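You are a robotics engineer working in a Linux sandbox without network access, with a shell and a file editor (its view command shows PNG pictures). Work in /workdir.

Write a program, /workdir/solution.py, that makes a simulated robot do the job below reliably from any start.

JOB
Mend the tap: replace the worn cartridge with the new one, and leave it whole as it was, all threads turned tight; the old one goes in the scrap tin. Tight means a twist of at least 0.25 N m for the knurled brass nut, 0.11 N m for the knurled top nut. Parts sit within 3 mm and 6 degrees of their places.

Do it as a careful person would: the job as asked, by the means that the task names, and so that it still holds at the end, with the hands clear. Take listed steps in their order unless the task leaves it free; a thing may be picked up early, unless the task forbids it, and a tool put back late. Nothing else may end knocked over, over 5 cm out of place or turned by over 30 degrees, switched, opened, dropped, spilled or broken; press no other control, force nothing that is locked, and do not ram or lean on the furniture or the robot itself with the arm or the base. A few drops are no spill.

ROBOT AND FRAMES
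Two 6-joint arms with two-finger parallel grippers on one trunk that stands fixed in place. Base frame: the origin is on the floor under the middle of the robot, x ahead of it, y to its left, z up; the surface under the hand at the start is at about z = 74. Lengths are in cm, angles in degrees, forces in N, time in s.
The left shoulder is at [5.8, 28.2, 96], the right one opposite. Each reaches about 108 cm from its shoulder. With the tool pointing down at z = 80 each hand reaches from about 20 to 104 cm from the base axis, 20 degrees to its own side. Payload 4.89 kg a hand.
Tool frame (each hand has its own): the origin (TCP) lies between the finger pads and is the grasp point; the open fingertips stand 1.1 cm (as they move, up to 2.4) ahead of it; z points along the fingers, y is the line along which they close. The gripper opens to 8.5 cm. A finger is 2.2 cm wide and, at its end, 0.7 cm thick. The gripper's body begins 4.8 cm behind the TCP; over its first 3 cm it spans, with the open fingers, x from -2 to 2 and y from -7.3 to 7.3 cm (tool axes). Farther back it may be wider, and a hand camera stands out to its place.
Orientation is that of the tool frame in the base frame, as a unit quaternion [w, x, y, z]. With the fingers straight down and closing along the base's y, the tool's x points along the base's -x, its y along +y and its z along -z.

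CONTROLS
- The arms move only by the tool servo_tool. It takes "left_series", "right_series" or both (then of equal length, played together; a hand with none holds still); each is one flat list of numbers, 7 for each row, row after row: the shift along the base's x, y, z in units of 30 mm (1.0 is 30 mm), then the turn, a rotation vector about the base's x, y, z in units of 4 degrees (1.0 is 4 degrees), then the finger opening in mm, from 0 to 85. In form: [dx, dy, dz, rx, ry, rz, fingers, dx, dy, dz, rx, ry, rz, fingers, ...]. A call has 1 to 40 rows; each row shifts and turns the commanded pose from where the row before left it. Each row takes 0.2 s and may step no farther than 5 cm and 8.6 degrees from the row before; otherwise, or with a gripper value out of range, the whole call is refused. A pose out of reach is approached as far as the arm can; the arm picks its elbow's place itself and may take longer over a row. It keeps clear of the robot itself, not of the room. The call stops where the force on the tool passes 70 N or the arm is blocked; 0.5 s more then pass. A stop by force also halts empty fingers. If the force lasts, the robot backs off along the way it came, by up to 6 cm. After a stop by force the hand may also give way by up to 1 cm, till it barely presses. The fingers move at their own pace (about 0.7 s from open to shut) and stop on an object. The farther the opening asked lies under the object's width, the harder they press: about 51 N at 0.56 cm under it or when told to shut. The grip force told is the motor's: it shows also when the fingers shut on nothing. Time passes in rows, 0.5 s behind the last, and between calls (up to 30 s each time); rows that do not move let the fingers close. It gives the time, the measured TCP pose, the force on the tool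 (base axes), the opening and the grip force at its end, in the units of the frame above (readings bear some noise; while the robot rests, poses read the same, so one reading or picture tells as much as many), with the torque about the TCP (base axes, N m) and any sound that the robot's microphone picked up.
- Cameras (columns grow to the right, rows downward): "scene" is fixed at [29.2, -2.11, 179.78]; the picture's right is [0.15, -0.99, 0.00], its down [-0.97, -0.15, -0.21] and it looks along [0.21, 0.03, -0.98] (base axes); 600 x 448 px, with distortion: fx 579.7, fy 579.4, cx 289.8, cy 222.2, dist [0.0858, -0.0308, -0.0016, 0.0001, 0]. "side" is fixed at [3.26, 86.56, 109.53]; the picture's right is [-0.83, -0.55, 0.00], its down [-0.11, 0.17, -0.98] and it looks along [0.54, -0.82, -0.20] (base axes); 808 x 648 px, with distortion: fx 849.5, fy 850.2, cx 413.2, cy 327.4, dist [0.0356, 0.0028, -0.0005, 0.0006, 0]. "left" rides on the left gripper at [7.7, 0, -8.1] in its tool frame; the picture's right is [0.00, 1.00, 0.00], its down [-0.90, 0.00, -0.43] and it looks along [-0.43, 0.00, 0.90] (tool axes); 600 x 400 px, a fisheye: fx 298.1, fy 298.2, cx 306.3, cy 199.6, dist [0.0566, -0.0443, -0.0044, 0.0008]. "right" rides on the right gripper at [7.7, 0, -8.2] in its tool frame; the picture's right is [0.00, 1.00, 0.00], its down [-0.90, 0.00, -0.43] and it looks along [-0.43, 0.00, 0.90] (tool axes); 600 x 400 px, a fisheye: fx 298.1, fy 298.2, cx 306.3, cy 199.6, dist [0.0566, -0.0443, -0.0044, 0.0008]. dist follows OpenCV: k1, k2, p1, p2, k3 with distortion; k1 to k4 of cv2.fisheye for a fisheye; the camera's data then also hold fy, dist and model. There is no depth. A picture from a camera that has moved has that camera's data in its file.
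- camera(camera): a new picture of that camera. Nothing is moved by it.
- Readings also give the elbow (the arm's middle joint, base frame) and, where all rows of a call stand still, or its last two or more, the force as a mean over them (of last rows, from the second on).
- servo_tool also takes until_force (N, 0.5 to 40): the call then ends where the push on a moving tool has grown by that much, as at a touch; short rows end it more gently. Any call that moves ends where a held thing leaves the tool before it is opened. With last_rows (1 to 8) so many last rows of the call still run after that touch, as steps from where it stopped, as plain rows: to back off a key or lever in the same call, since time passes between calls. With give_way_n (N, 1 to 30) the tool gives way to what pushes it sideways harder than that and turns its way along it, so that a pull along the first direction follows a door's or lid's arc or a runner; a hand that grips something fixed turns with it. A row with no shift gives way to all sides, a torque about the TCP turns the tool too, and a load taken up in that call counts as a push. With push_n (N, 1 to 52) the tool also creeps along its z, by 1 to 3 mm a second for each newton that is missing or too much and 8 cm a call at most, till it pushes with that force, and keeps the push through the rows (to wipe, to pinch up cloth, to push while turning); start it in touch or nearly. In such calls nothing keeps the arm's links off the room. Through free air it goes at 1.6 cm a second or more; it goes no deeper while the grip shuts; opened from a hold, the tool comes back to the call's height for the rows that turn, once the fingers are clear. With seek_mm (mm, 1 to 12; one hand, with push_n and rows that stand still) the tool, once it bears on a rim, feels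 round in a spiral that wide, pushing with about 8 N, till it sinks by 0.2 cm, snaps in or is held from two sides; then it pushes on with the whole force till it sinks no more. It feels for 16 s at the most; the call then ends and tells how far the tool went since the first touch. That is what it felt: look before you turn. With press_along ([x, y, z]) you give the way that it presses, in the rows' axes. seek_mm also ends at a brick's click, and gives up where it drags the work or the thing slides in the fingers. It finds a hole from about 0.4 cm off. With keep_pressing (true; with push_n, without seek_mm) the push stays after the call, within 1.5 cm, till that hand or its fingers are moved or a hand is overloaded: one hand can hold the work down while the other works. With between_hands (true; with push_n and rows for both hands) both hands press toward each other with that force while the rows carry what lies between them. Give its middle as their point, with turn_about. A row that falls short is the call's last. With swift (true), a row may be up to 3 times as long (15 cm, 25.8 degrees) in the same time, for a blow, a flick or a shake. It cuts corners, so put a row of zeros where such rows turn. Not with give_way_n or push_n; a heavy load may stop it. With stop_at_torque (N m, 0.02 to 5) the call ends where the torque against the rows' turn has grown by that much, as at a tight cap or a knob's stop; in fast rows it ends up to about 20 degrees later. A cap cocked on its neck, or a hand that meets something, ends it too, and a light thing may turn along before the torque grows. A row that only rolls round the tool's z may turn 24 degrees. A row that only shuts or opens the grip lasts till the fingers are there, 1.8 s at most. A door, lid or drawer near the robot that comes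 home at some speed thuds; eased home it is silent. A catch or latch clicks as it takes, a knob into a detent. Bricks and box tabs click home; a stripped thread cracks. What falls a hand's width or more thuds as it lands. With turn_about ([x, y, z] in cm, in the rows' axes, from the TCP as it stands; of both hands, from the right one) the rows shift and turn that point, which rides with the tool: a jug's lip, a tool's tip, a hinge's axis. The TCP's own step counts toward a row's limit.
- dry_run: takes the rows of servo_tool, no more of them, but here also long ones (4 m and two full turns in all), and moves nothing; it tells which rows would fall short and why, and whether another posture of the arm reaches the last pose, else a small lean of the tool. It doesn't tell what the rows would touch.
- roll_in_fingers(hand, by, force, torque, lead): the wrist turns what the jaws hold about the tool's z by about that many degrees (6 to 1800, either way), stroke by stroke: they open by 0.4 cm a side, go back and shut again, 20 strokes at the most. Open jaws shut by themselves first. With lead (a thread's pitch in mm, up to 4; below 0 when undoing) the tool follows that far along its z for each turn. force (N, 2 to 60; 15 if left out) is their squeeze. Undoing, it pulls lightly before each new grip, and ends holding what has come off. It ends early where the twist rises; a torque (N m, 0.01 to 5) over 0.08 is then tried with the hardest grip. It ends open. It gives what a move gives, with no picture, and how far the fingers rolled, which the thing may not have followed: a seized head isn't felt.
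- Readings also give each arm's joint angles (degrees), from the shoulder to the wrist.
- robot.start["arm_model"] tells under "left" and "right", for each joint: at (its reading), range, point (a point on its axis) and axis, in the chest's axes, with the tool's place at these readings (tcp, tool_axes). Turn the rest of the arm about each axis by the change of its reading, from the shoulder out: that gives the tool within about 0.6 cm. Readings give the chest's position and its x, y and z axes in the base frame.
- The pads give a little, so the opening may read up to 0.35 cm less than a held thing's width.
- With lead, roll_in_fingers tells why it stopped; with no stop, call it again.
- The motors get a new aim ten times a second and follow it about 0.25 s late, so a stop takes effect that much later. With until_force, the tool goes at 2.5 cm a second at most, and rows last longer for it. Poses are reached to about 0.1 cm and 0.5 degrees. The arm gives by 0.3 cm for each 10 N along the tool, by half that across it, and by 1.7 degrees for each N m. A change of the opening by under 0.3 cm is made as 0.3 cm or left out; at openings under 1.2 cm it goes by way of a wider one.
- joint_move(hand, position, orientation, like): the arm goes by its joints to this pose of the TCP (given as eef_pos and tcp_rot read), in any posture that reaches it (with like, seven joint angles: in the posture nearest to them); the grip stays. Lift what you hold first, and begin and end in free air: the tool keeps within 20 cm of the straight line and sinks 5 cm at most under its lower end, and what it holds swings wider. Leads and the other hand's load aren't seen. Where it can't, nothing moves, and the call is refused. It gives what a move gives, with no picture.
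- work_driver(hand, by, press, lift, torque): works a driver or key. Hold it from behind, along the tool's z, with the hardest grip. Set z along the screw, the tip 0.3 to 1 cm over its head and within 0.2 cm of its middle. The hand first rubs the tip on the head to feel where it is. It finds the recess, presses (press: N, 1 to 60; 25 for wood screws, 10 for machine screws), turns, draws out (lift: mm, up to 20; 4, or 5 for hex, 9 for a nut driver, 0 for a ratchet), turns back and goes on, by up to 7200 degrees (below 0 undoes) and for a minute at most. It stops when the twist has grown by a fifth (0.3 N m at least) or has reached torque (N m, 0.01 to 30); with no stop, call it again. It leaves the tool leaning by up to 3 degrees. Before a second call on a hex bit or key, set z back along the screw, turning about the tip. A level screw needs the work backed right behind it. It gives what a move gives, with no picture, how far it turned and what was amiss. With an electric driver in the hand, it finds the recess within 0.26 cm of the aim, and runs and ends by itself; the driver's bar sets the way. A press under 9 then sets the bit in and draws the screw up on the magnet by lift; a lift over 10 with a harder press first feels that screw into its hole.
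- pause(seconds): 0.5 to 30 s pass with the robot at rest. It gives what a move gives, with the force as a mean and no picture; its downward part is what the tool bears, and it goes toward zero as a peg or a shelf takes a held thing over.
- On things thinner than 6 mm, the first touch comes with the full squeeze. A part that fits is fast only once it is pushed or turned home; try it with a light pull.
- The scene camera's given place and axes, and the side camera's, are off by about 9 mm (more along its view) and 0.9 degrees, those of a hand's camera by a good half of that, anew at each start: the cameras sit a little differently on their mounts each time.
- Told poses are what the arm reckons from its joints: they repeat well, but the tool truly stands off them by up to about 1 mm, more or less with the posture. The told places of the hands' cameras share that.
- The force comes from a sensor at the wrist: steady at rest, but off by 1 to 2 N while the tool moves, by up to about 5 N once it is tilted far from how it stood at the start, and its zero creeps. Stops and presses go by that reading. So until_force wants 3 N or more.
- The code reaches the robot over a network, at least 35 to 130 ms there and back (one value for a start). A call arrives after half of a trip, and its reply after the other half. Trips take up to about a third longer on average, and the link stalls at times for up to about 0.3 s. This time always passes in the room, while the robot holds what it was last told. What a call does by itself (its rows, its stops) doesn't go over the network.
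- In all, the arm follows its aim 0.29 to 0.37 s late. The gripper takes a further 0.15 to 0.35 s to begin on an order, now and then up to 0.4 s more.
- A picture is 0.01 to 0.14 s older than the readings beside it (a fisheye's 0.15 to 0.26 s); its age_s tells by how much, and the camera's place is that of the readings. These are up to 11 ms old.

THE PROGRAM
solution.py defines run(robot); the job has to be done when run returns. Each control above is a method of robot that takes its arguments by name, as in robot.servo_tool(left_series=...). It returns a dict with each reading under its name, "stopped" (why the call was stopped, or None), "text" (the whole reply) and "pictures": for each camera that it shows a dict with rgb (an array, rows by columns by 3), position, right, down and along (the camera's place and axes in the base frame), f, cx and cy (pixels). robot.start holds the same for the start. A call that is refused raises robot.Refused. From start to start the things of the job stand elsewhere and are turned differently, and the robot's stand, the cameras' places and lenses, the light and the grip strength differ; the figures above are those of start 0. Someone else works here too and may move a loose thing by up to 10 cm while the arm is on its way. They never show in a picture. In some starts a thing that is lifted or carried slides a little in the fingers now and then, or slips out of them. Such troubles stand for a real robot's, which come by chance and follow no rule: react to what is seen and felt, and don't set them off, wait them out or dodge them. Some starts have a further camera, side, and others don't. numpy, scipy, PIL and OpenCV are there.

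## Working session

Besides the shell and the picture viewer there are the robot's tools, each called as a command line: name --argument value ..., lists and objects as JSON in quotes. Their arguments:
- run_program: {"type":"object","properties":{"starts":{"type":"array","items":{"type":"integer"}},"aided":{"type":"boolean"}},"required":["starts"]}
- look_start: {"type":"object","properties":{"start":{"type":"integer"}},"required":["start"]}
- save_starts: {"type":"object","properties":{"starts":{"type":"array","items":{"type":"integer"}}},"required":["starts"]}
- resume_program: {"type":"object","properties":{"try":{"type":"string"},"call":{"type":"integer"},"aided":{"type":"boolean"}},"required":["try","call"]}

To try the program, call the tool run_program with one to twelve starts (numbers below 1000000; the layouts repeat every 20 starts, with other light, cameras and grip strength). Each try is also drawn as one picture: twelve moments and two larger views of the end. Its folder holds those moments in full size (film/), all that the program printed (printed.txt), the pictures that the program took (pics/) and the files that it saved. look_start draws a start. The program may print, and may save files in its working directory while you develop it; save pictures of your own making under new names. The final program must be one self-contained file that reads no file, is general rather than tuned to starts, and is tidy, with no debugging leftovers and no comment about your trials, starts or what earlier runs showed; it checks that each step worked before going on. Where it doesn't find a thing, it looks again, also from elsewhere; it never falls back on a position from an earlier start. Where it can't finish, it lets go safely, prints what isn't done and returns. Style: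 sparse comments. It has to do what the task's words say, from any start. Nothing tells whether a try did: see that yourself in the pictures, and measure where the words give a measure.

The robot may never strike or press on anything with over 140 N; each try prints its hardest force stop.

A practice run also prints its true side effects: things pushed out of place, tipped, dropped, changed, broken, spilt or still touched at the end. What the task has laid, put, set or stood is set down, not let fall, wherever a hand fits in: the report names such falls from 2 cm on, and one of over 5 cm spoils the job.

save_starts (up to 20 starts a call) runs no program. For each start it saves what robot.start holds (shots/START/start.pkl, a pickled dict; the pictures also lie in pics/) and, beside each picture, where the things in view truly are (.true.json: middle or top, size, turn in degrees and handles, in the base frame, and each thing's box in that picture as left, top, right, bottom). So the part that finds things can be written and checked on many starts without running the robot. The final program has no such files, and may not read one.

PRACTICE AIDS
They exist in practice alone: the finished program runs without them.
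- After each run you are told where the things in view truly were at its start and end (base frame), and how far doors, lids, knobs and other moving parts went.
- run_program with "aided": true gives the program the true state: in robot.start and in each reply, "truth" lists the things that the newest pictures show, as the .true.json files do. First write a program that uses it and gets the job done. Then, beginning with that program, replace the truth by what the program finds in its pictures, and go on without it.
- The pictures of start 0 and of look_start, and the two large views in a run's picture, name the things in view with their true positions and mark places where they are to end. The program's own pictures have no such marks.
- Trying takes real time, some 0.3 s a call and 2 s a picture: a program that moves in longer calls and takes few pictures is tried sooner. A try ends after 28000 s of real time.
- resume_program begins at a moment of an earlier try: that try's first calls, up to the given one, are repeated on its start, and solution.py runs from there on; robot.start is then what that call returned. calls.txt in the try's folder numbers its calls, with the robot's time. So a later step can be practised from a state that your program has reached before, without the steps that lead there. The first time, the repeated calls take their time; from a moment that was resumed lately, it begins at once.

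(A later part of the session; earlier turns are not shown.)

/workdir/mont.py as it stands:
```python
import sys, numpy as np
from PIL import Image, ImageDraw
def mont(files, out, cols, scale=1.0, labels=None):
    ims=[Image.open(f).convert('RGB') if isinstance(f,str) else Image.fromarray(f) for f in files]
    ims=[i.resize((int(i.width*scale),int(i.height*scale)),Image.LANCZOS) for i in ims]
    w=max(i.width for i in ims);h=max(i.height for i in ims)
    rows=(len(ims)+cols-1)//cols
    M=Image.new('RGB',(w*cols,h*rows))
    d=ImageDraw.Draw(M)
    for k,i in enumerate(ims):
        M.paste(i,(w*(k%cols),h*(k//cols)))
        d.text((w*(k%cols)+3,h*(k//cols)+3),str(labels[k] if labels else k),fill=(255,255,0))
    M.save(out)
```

View /workdir/start0/pics/000_scene.png

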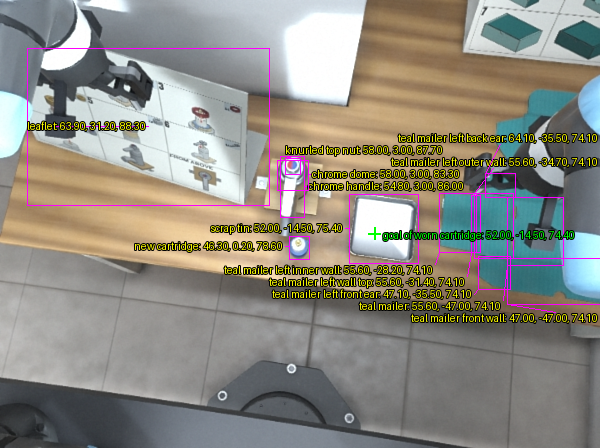

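```bash
cd /workdir; python3 -c "
from mont import *
mont(['shots/%d/pics/000_scene.png'%i for i in range(0,9)],'v/m1.png',3,1.0,list(range(0,9)))
mont(['shots/%d/pics/000_scene.png'%i for i in range(9,20)],'v/m2.png',3,1.0,list(range(9,20)))
"
python3 - <<'E'
import json,glob,pickle,numpy as np
for i in range(20):
    T={}
    for f in glob.glob(f'/workdir/shots/{i}/pics/*.true.json'):
        for t in json.load(open(f))['things']:
            if 'centre' in t: T.setdefault(t['name'],t)
    s=pickle.load(open(f'/workdir/shots/{i}/start.pkl','rb'))
    g=lambda n: (T[n]['centre'][:2],T[n].get('yaw')) if n in T else None
    print(i,'tap',g('chrome dome'),'cart',g('new cartridge'),'tin',g('scrap tin'),'leaf',g('leaflet'),'L',s['left_eef_pos'],'R',s['right_eef_pos'],list(s['pictures']),s['pictures']['scene']['position'])
E
```

```text
0 tap ([58.0, 3.0], -90.0) cart ([46.3, 0.2], 37.0) tin ([52.0, -14.5], -90.0) leaf ([63.9, 31.2], -100.0) L [57.86, 27.88, 108.55] R [52.87, -27.2, 106.45] ['scene', 'right', 'left', 'side'] [ 29.2   -2.11 179.78]
1 tap ([83.0, -7.0], -90.0) cart ([93.8, -7.2], 68.0) tin ([77.0, -24.5], -90.0) leaf ([88.9, 22.7], -94.0) L [54.8, 11.83, 105.41] R [53.02, -31.8, 104.01] ['scene', 'right', 'left', 'side'] [ 69.96  28.13 176.02]
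2 tap ([83.0, 8.0], -90.0) cart ([93.5, 3.4], 89.0) tin ([77.0, -9.5], -90.0) leaf ([89.1, 39.3], -94.0) L [63.59, 30.45, 104.71] R [62.5, -17.4, 106.96] ['scene', 'right', 'left', 'side'] [ 84.51  19.56 177.54]
3 tap ([83.0, 8.0], -90.0) cart ([72.2, 15.6], 98.0) tin None leaf None L [51.12, 23.02, 113.19] R [53.54, -16.74, 112.81] ['scene', 'right', 'left', 'side'] [ 73.43   0.21 177.97]
4 tap ([58.0, -7.0], -90.0) cart ([48.4, 8.3], -164.0) tin ([46.9, -9.4], 97.0) leaf ([63.7, 23.7], -102.0) L [54.2, 14.2, 105.51] R [67.33, -31.27, 107.63] ['scene', 'right', 'left', 'side'] [ 23.96  19.9  178.06]
5 tap ([83.0, 8.0], -90.0) cart ([92.8, -0.7], 143.0) tin ([77.0, -9.5], -90.0) leaf ([86.8, 39.4], -82.0) L [62.53, 37.05, 107.93] R [54.09, -14.72, 112.4] ['scene', 'right', 'left', 'side'] [ 28.66  19.65 207.34]
6 tap ([83.0, -2.0], -90.0) cart ([72.0, 13.4], -87.0) tin ([77.0, -19.5], -90.0) leaf ([88.4, 28.8], -86.0) L [53.26, 17.46, 104.42] R [63.42, -22.18, 110.3] ['scene', 'right', 'left', 'side'] [ 70.27 -11.91 177.24]
7 tap ([83.0, 8.0], -90.0) cart ([72.0, 22.5], -96.0) tin ([77.0, -9.5], -90.0) leaf None L [55.07, 24.81, 110.66] R [62.98, -22.22, 104.22] ['scene', 'right', 'left', 'side'] [ 75.65   8.73 181.54]
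8 tap ([68.0, 8.0], -90.0) cart ([59.9, 14.5], 66.0) tin ([62.0, -9.5], -90.0) leaf ([76.7, 39.8], -92.0) L [56.66, 26.08, 103.89] R [53.26, -17.75, 107.19] ['scene', 'right', 'left', 'side'] [ 65.93  -3.17 176.87]
9 tap ([83.0, 8.0], -90.0) cart ([76.1, 15.1], 72.0) tin None leaf ([90.5, 39.0], -92.0) L [59.73, 27.94, 103.45] R [51.55, -22.01, 112.77] ['scene', 'right', 'left', 'side'] [ 35.71  17.06 177.25]
10 tap ([73.0, 13.0], -90.0) cart ([61.7, 23.2], 131.0) tin ([67.0, -4.5], -90.0) leaf ([77.8, 44.1], -96.0) L [53.38, 36.36, 105.97] R [61.46, -19.96, 111.55] ['scene', 'right', 'left', 'side'] [ 49.69  23.9  182.63]
11 tap ([83.0, 3.0], -90.0) cart ([74.5, 7.3], 160.0) tin None leaf ([87.3, 33.8], -101.0) L [66.49, 23.62, 104.03] R [49.78, -25.73, 109.6] ['scene', 'right', 'left', 'side'] [ 81.86   7.49 181.86]
12 tap ([83.0, 3.0], -90.0) cart ([78.7, 29.1], -145.0) tin ([71.5, 5.0], 90.0) leaf ([92.9, 34.0], -90.0) L [65.17, 37.21, 106.01] R [53.78, -15.74, 106.32] ['scene', 'right', 'left', 'side'] [ 40.98   8.56 173.56]
13 tap ([78.0, 13.0], -90.0) cart ([87.7, 15.3], -57.0) tin ([72.0, -4.5], -90.0) leaf ([82.6, 43.6], -83.0) L [50.69, 23.92, 103.33] R [53.57, -16.53, 112.56] ['scene', 'right', 'left', 'side'] [ 37.17  16.67 175.89]
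14 tap ([73.0, -2.0], -90.0) cart ([62.9, 13.6], -162.0) tin ([67.0, -19.5], -90.0) leaf ([81.6, 29.5], -93.0) L [59.09, 20.95, 104.71] R [55.32, -27.0, 108.98] ['scene', 'right', 'left', 'side'] [ 58.49   0.76 180.12]
15 tap ([78.0, 8.0], -90.0) cart ([91.5, -4.3], -104.0) tin ([72.0, -9.5], -90.0) leaf ([86.1, 38.4], -91.0) L [58.48, 26.89, 111.41] R [62.96, -17.6, 106.82] ['scene', 'right', 'left', 'side'] [ 67.92  46.03 172.77]
16 tap ([78.0, 3.0], -90.0) cart ([69.8, 5.5], 42.0) tin ([72.0, -14.5], -90.0) leaf ([81.8, 33.4], -104.0) L [58.88, 30.28, 110.9] R [52.41, -20.01, 112.98] ['scene', 'right', 'left', 'side'] [  0.6    0.18 150.28]
17 tap ([73.0, 3.0], -90.0) cart ([60.6, -3.7], -132.0) tin ([67.0, -14.5], -90.0) leaf ([74.4, 31.5], -98.0) L [54.78, 24.02, 103.02] R [58.32, -21.15, 103.46] ['scene', 'right', 'left', 'side'] [ 72.01  33.06 175.44]
18 tap ([83.0, -7.0], -90.0) cart ([75.0, -12.5], -153.0) tin ([77.0, -24.5], -90.0) leaf ([93.1, 20.5], -90.0) L [52.97, 18.41, 104.11] R [58.46, -31.1, 107.82] ['scene', 'right', 'left', 'side'] [ 31.04  13.11 206.37]
19 tap ([73.0, 13.0], -90.0) cart ([60.5, 9.9], -91.0) tin ([67.0, -4.5], -90.0) leaf ([78.4, 44.3], -82.0) L [50.4, 31.5, 112.61] R [54.18, -14.53, 106.5] ['scene', 'right', 'left', 'side'] [ 30.78  23.86 174.97]
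```

View /workdir/v/m1.png

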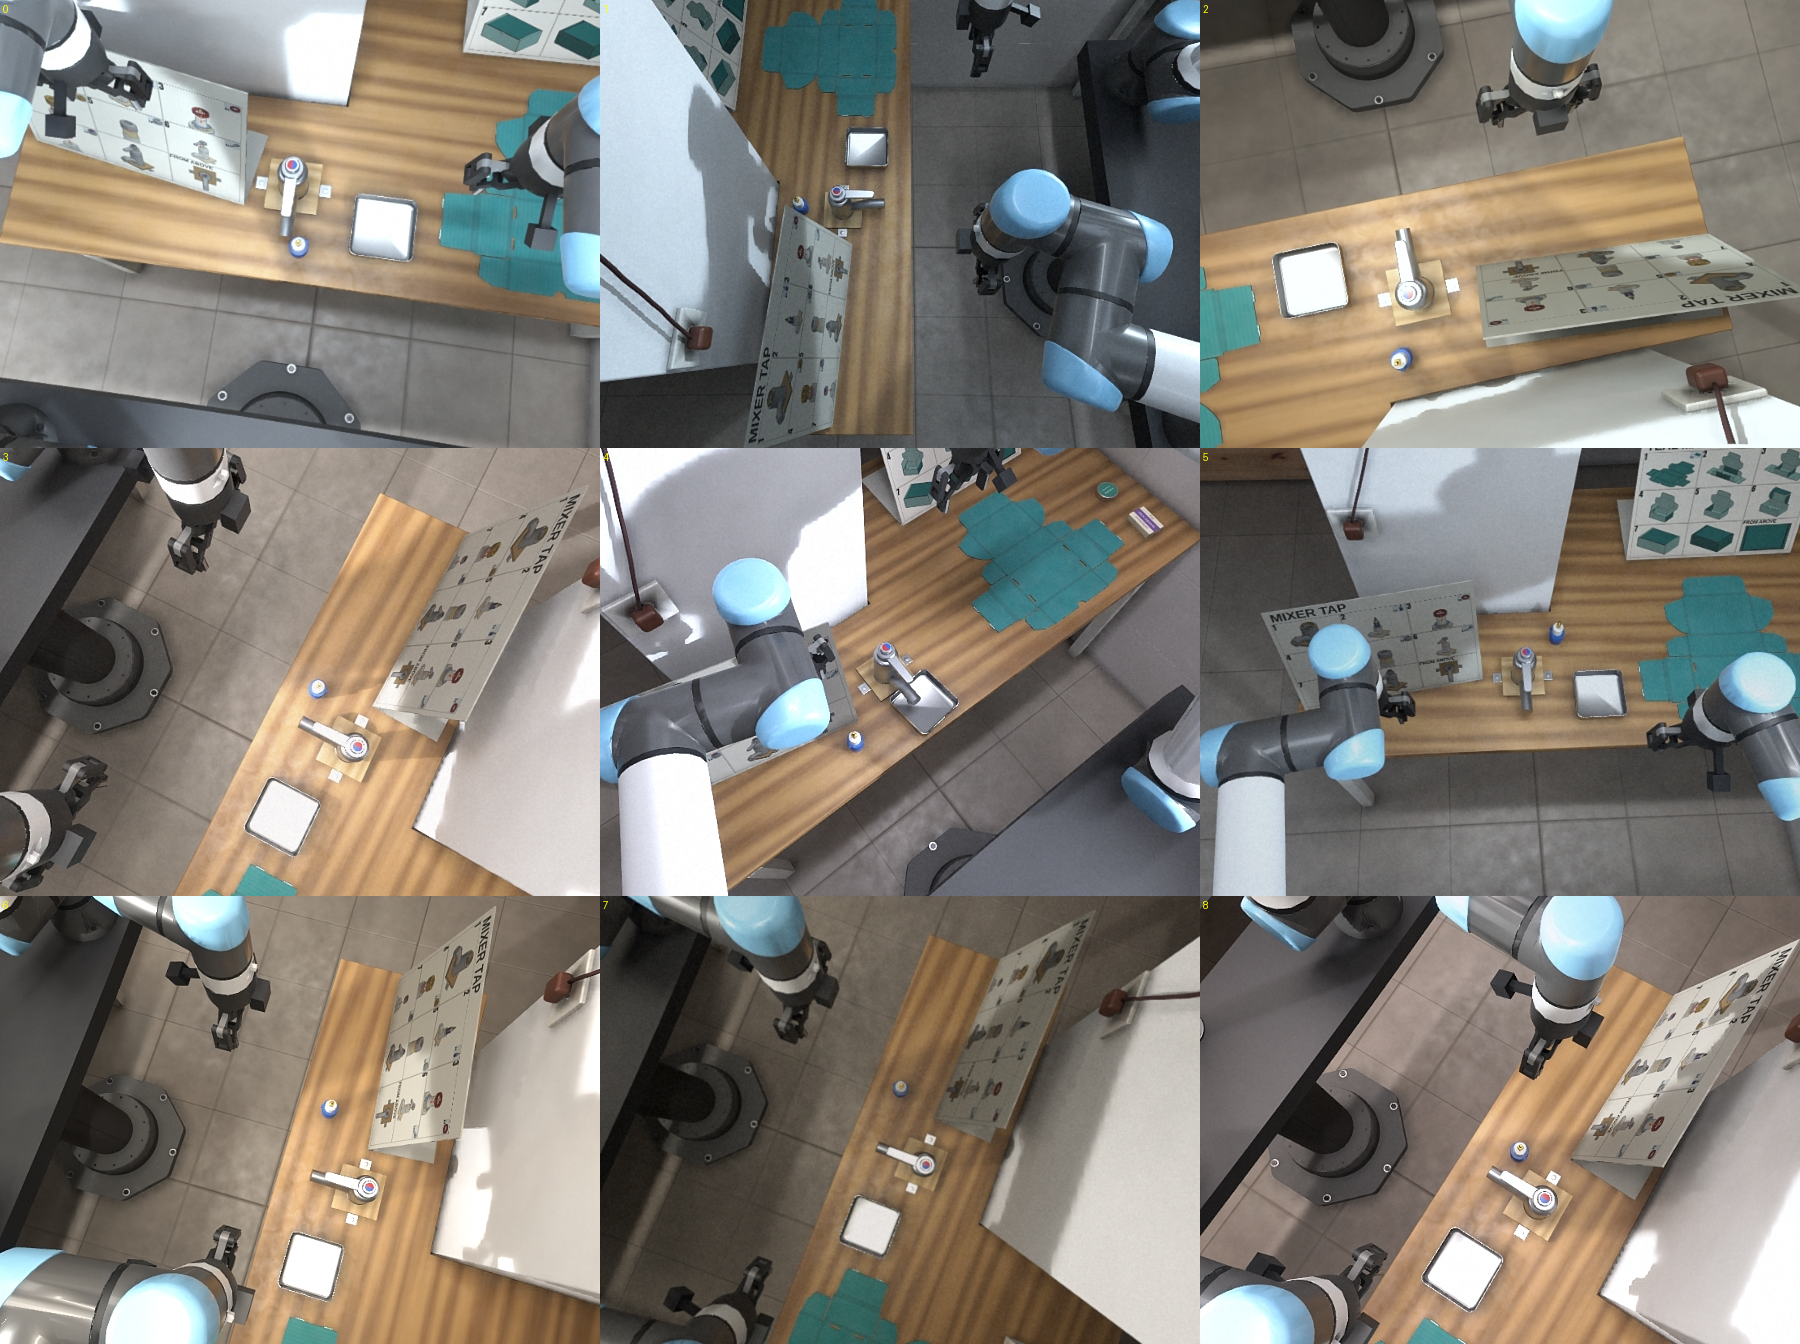

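View /workdir/v/m2.png

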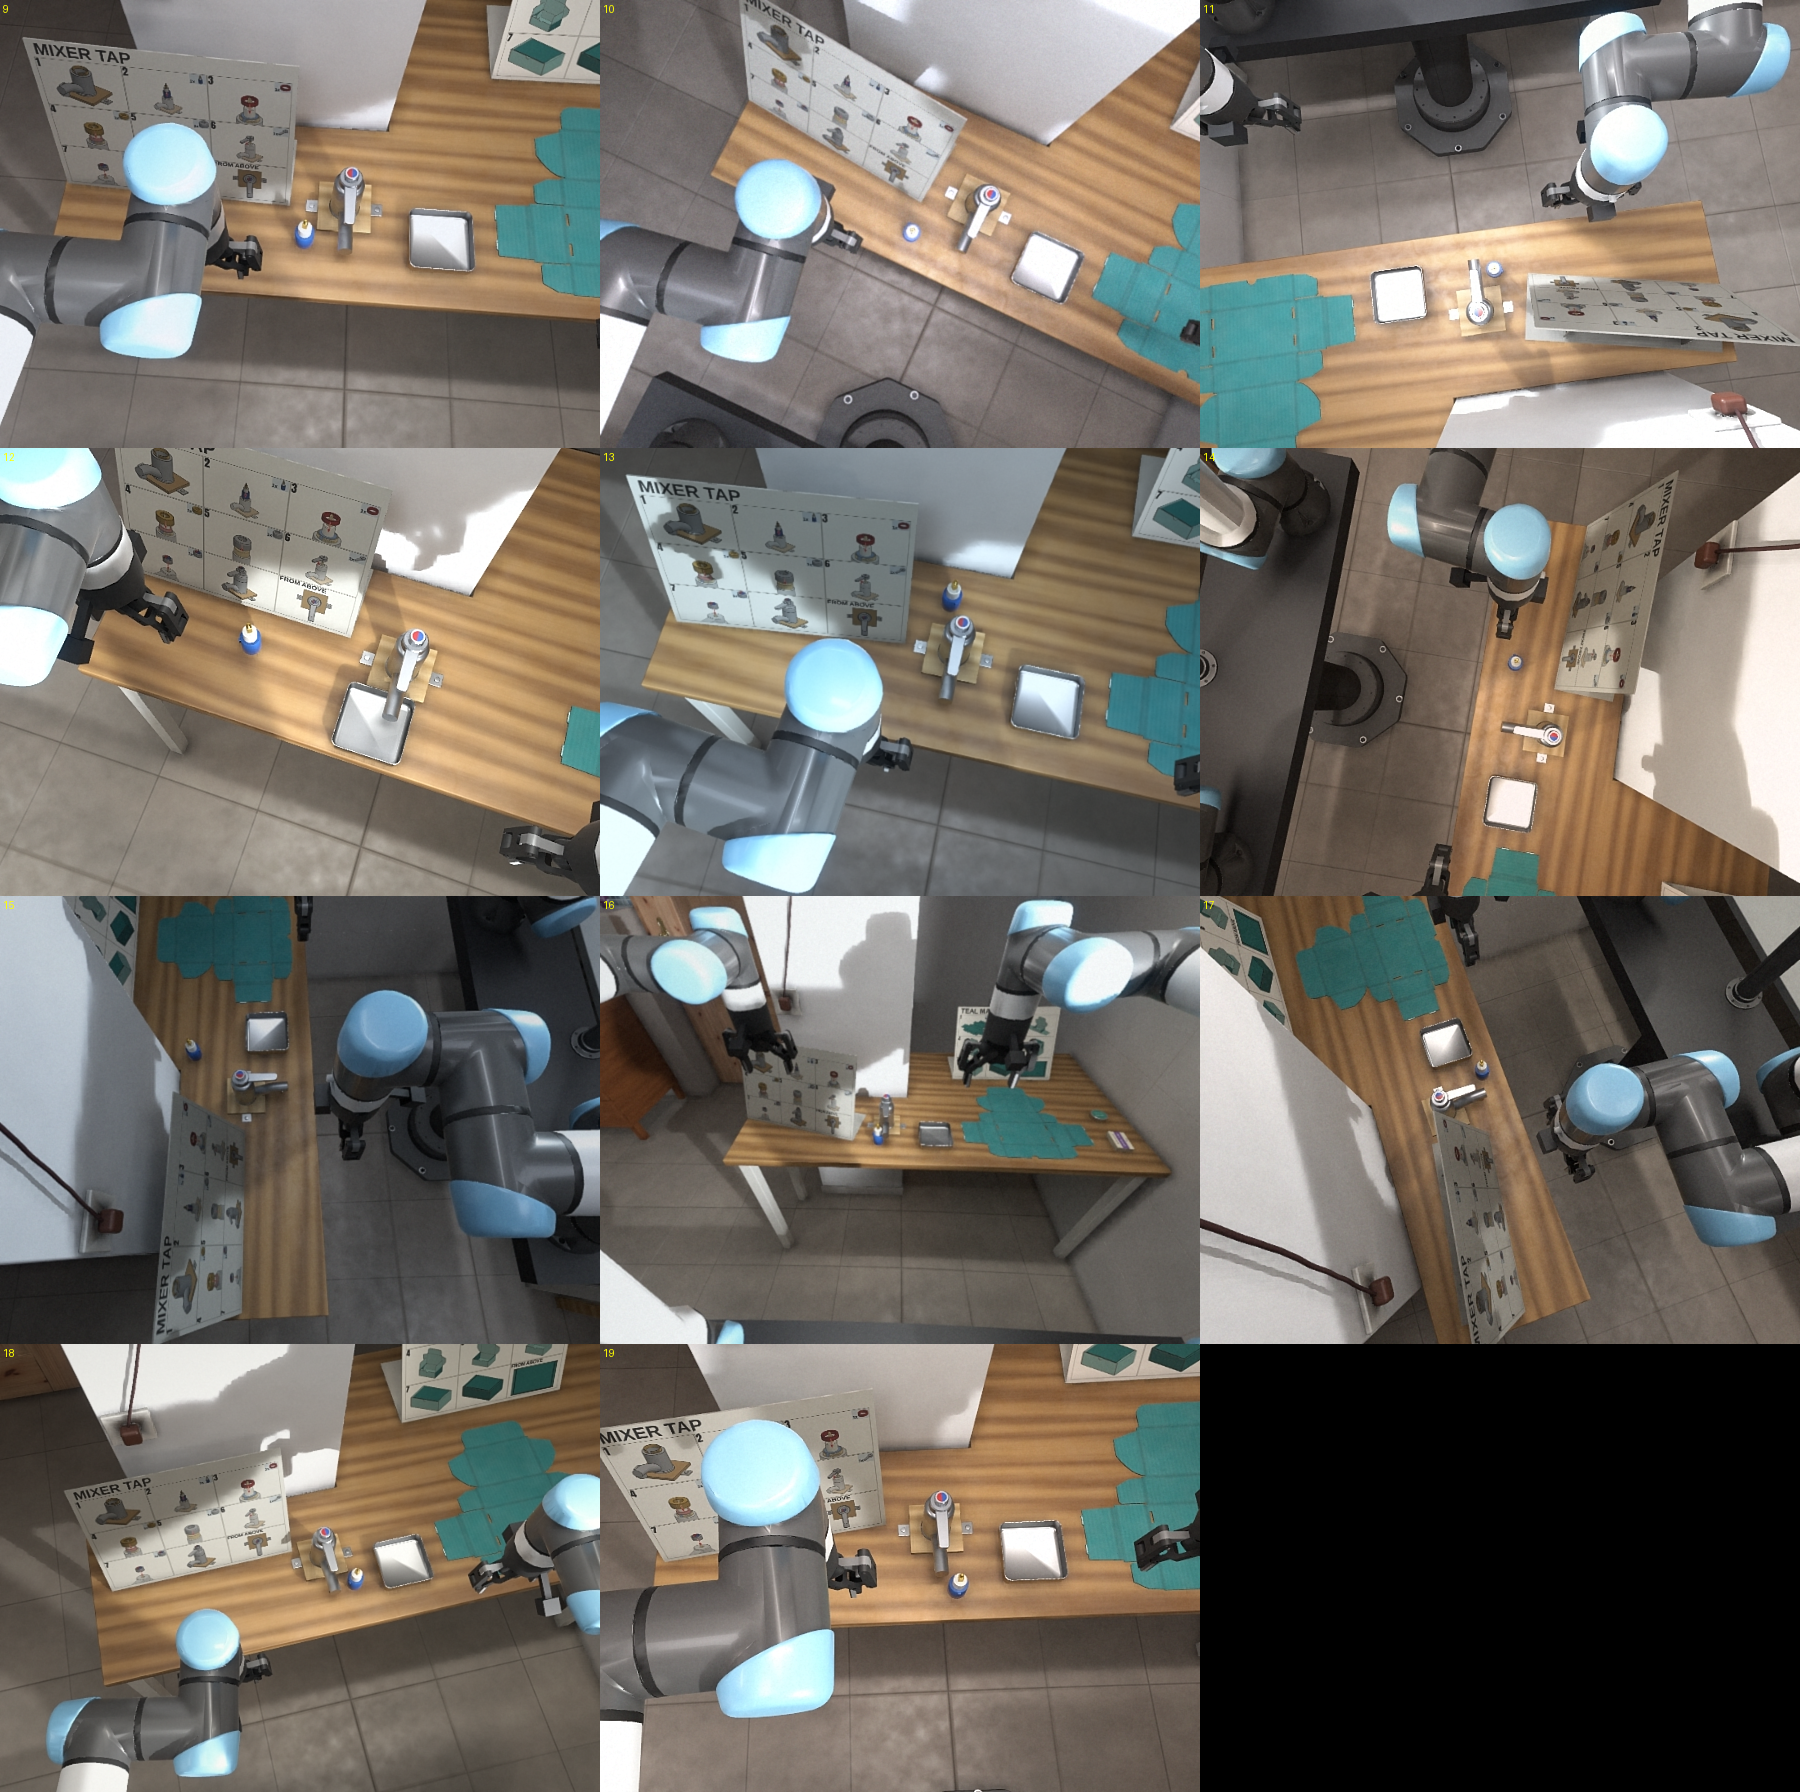

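```bash
cd /workdir; for r in runs/*; do echo $r $(cd $r; ls *.pkl 2>/dev/null | sed 's/.pkl//' | tr '\n' ' '); done
python3 - <<'E'
import pickle,glob,numpy as np
from scipy.spatial.transform import Rotation as Rot
DOWN=np.array([[-1.,0,0],[0,1,0],[0,0,-1]])
for f in sorted(glob.glob('/workdir/runs/*/*.pkl')):
    d=pickle.load(open(f,'rb'))
    if 'p' in d: print(f[14:17],f.split('/')[-1][:-4],d['p'].round(1),round(Rot.from_matrix(d['R']@DOWN.T).as_euler('zyx',degrees=True)[0]),d['gap'],d.get('model'),end=' | ')
E
```

```text
runs/002_start0 a0 a1 a2 a3 a4 a5 s3 s4 s5
runs/003_start0 b0 b1 b10 b11 s10
runs/004_start0 c0 c1 c10 c11 c2 c3 c4 c5 c6 c7 c8 c9 s5
runs/005_start0 d0 d1 d10 d11 d12 d13 d14 d15 d16 d2 d3 d4 e0 s10 s15 s4
runs/006_start0 d10 d11 d12 d13 d14 d15 d16 e0 e1 e2 e3 e4 e5 e6 e7 s10 s15
runs/007_start0 f0 f1 f10 f11 f12 f13 f14 f15 f16 f2 f3 f4 f5 f6 f7 f8 f9 s12 s5 s7
runs/008_start0 g0 g1 g10 g11 g12 g13 g14 g15 g16 g2 g3 g4 g5 g6 g7 g8 g9 s7
runs/009_start0 h0 h1 h2 h20 h3 h4 h5 h6 h7 h8 h9
runs/010_start0 i0 i1 i2 i3 i4 i5 i6 i7 i8 j0 j1 j10 j11 j12 j13 j2 j3 j4 j5 j6 j7 j8 j9 k
002 a0 [58.   3.1 99.9] 0 8.52 fisheye | 002 a1 [58.  3. 93.] 0 8.52 fisheye | 002 a2 [58.   3.  92.9] 60 8.52 fisheye | 002 a3 [58.   3.  89.3] 0 4.52 fisheye | 002 a4 [58.   3.  89.3] 0 2.48 fisheye | 002 a5 [58.   3.  89.6] 180 3.76 fisheye | 002 s3 [58.   3.  89.3] 0 4.52 radial | 002 s4 [58.   3.  89.3] 0 2.48 radial | 002 s5 [58.   3.  89.6] 180 3.76 radial | 003 b0 [58.   2.9 89.6] 120 2.48 fisheye | 003 b1 [58.   3.  89.8] 120 2.44 fisheye | 003 b10 [58.   3.  91.8] 120 2.44 fisheye | 003 b11 [58.   3.  95.1] 0 2.44 fisheye | 003 s10 [58.   3.  91.8] 120 2.44 radial | 004 c0 [64.  -8.  76.4] 0 4.48 fisheye | 004 c1 [64. -8. 82.] 0 4.48 fisheye | 004 c10 [58.   3.  84.4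] 0 7.48 fisheye | 004 c11 [58.   3.1 85.6] 0 5.36 fisheye | 004 c2 [58.  3. 95.] 0 5.96 fisheye | 004 c3 [58.   3.1 87.5] 0 5.96 fisheye | 004 c4 [58.   3.  87.5] 0 4.0 fisheye | 004 c5 [58.  3. 94.] 0 4.0 fisheye | 004 c6 [51.  22.  76.5] 0 4.0 fisheye | 004 c7 [51.  22.  76.5] 0 6.0 fisheye | 004 c8 [51.  22.  84.1] 0 6.0 fisheye | 004 c9 [58.  3. 94.] 0 7.48 fisheye | 004 s5 [58.  3. 94.] 0 4.0 radial | 005 d0 [58.   3.  93.1] 0 5.36 fisheye | 005 d1 [ 65.  -18.   76.5] 0 7.48 fisheye | 005 d10 [58.  3. 89.] 120 4.12 fisheye | 005 d11 [58.  3. 93.] 0 4.12 fisheye | 005 d12 [ 65.  -27.   76.2] 0 7.04 fisheye | 005 d13 [ 65. -27.  84.] 0 7.04 fisheye | 005 d14 [58.1  3.  92.9] 0 6.04 fisheye | 005 d15 [58.   3.  86.1] 0 6.04 fisheye | 005 d16 [58.  3. 86.] 90 6.04 fisheye | 005 d2 [ 65. -18.  84.] 0 7.48 fisheye | 005 d3 [58.   3.  92.9] 0 6.0 fisheye | 005 d4 [58.   3.  84.3] 0 6.0 fisheye | 005 e0 [58.   3.  84.6] 121 4.72 fisheye | 005 s10 [58.  3. 89.] 120 4.12 radial | 005 s15 [58.   3.  86.1] 0 6.04 radial | 005 s4 [58.   3.  84.3] 0 6.0 radial | 006 d10 [58.   3.  93.1] 120 4.76 fisheye | 006 d11 [58.   3.  92.9] 0 4.76 fisheye | 006 d12 [ 65.  -27.   76.4] 0 7.0 fisheye | 006 d13 [ 64.9 -27.   84. ] 0 7.0 fisheye | 006 d14 [57.9  3.1 93. ] 0 6.0 fisheye | 006 d15 [58.   2.9 86. ] 0 6.0 fisheye | 006 d16 [58.1  3.  86. ] 90 6.0 fisheye | 006 e0 [58.   3.  84.5] 120 4.8 fisheye | 006 e1 [58.   3.  84.6] 120 4.76 fisheye | 006 e2 [58.   3.  84.7] 120 4.72 fisheye | 006 e3 [58.   3.  84.8] 120 4.8 fisheye | 006 e4 [58.   3.  84.7] 120 4.76 fisheye | 006 e5 [58.   2.9 84.8] 120 4.72 fisheye | 006 e6 [58.   2.9 84.9] 120 4.8 fisheye | 006 e7 [58.   3.  85.2] 120 4.76 fisheye | 006 s10 [58.   3.  93.1] 120 4.76 radial | 006 s15 [58.   2.9 86. ] 0 6.0 radial | 007 f0 [57.9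  3.  85.4] 0 3.28 fisheye | 007 f1 [58.1  3.  91.9] 0 3.28 fisheye | 007 f10 [ 51.9 -14.5  92. ] 0 5.04 fisheye | 007 f11 [58.1  3.1 92. ] 0 7.04 fisheye | 007 f12 [57.9  3.  86. ] 0 7.04 fisheye | 007 f13 [65.   3.1 86. ] 0 7.04 fisheye | 007 f14 [46.3  0.3 92. ] 0 7.04 fisheye | 007 f15 [46.3  0.2 86.1] 0 7.04 fisheye | 007 f16 [46.3  0.3 92. ] 127 7.04 fisheye | 007 f2 [47.1 12.  76.5] 0 5.04 fisheye | 007 f3 [46.9 12.  84.1] 0 5.04 fisheye | 007 f4 [57.9  3.  92.1] 0 4.52 fisheye | 007 f5 [58.   3.  85.4] 0 4.52 fisheye | 007 f6 [58.   3.  85.4] 0 2.4 fisheye | 007 f7 [58.  3. 93.] 0 2.4 fisheye | 007 f8 [ 52.  -14.5  93. ] 0 2.4 fisheye | 007 f9 [ 52.  -14.5  81.3] 0 5.04 fisheye | 007 s12 [57.9  3.  86. ] 0 7.04 radial | 007 s5 [58.   3.  85.4] 0 4.52 radial | 007 s7 [58.  3. 93.] 0 2.4 radial | 008 g0 [46.3  0.2 81.1] 39 3.84 fisheye | 008 g1 [46.2  0.2 81.1] 39 2.4 fisheye | 008 g10 [47.1 12.  76.5] 0 3.28 fisheye | 008 g11 [58.   3.1 87.7] 0 3.28 fisheye | 008 g12 [58.   3.1 85.1] 0 3.28 fisheye | 008 g13 [58.  3. 92.] 0 4.52 fisheye | 008 g14 [ 65.  -27.1  76.4] 0 4.8 fisheye | 008 g15 [58.  3. 88.] 120 4.8 fisheye | 008 g16 [58.   3.  84.9] 120 4.8 fisheye | 008 g2 [44.5 -3.6 90. ] 0 4.48 fisheye | 008 g3 [44.5 -3.3 81.1] -1 4.48 fisheye | 008 g4 [44.5 -3.3 81.1] -1 2.4 fisheye | 008 g5 [58.1  3.  92.1] 0 2.4 fisheye | 008 g6 [58.   3.  90.3] 0 2.4 fisheye | 008 g7 [58.   3.  86.1] 0 2.4 fisheye | 008 g8 [58.   3.  85.2] 0 2.4 fisheye | 008 g9 [58.   3.  91.9] 0 4.56 fisheye | 008 s7 [58.   3.  86.1] 0 2.4 radial | 009 h0 [58.   3.  85.1] 0 4.8 fisheye | 009 h1 [58.   3.  84.7] 0 4.8 fisheye | 009 h2 [58.   3.  84.6] 0 4.72 fisheye | 009 h20 [58.1  3.  92. ] 0 6.04 fisheye | 009 h3 [58.1  3.  84.6] 0 4.76 fisheye | 009 h4 [58.   3.  84.5] 0 4.8 fisheye | 009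 h5 [58.   3.  84.5] 0 4.72 fisheye | 009 h6 [58.1  3.  84.5] 0 4.8 fisheye | 009 h7 [58.   3.  84.4] 0 4.76 fisheye | 009 h8 [58.1  2.9 84.4] 0 4.72 fisheye | 009 h9 [58.   3.  84.4] 109 4.72 fisheye | 010 i0 [58.   3.  87.6] 0 5.36 fisheye | 010 i1 [58.   2.9 84.5] 0 5.36 fisheye | 010 i2 [58.   3.  84.4] 0 5.36 fisheye | 010 i3 [58.   3.  91.9] 0 7.08 fisheye | 010 i4 [58.   3.  90.8] 0 3.56 fisheye | 010 i5 [58.  3. 87.] 0 3.56 fisheye | 010 i6 [58.  3. 93.] 0 5.56 fisheye | 010 i7 [58.  3. 91.] 119 2.48 fisheye | 010 i8 [58.   3.  89.6] 119 2.48 fisheye | 010 j0 [58.   3.  89.6] 0 2.48 fisheye | 010 j1 [58.   2.9 89.5] 0 2.48 fisheye | 010 j10 [58.   3.  89.2] 0 2.48 fisheye | 010 j11 [58.   3.  89.2] 0 2.48 fisheye | 010 j12 [58.1  3.  89. ] 0 2.48 fisheye | 010 j13 [58.  3. 89.] -1 2.48 fisheye | 010 j2 [58.   3.  89.4] 0 2.48 fisheye | 010 j3 [58.   3.  89.4] 0 2.48 fisheye | 010 j4 [58.   3.  89.4] 0 2.48 fisheye | 010 j5 [58.   3.  89.3] 0 2.48 fisheye | 010 j6 [58.1  3.  89.2] -1 2.48 fisheye | 010 j7 [58.1  2.9 89.3] 0 2.48 fisheye | 010 j8 [58.   3.  89.2] 0 2.48 fisheye | 010 j9 [58.   3.  89.3] 0 2.48 fisheye | 010 k [58.  3. 89.] 40 2.48 fisheye | 
```

```bash
cd /workdir; cat > see2.py <<'E'
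import sys,pickle,glob,numpy as np
from mont import *
cols=int(sys.argv[1]); sc=float(sys.argv[2]); ims=[];lab=[];crop=None
for t in sys.argv[3:]:
    if t.startswith('crop='):
        crop=None if t=='crop=' else [int(x) for x in t[5:].split(',')]; continue
    r,n=t.split('/')
    im=pickle.load(open(glob.glob(f'runs/{r}*/{n}.pkl')[0],'rb'))['rgb']
    if crop: im=im[crop[1]:crop[3],crop[0]:crop[2]]
    ims.append(np.ascontiguousarray(im)); lab.append(t)
mont(ims,'v/m.png',cols,sc,lab)
E
python3 see2.py 3 1.0 002/a0 002/a1 004/c1 004/c8 004/c9 005/d2 005/d3 006/d13 006/d14 007/f3 007/f11 007/f14
```

```text
(no output)
```

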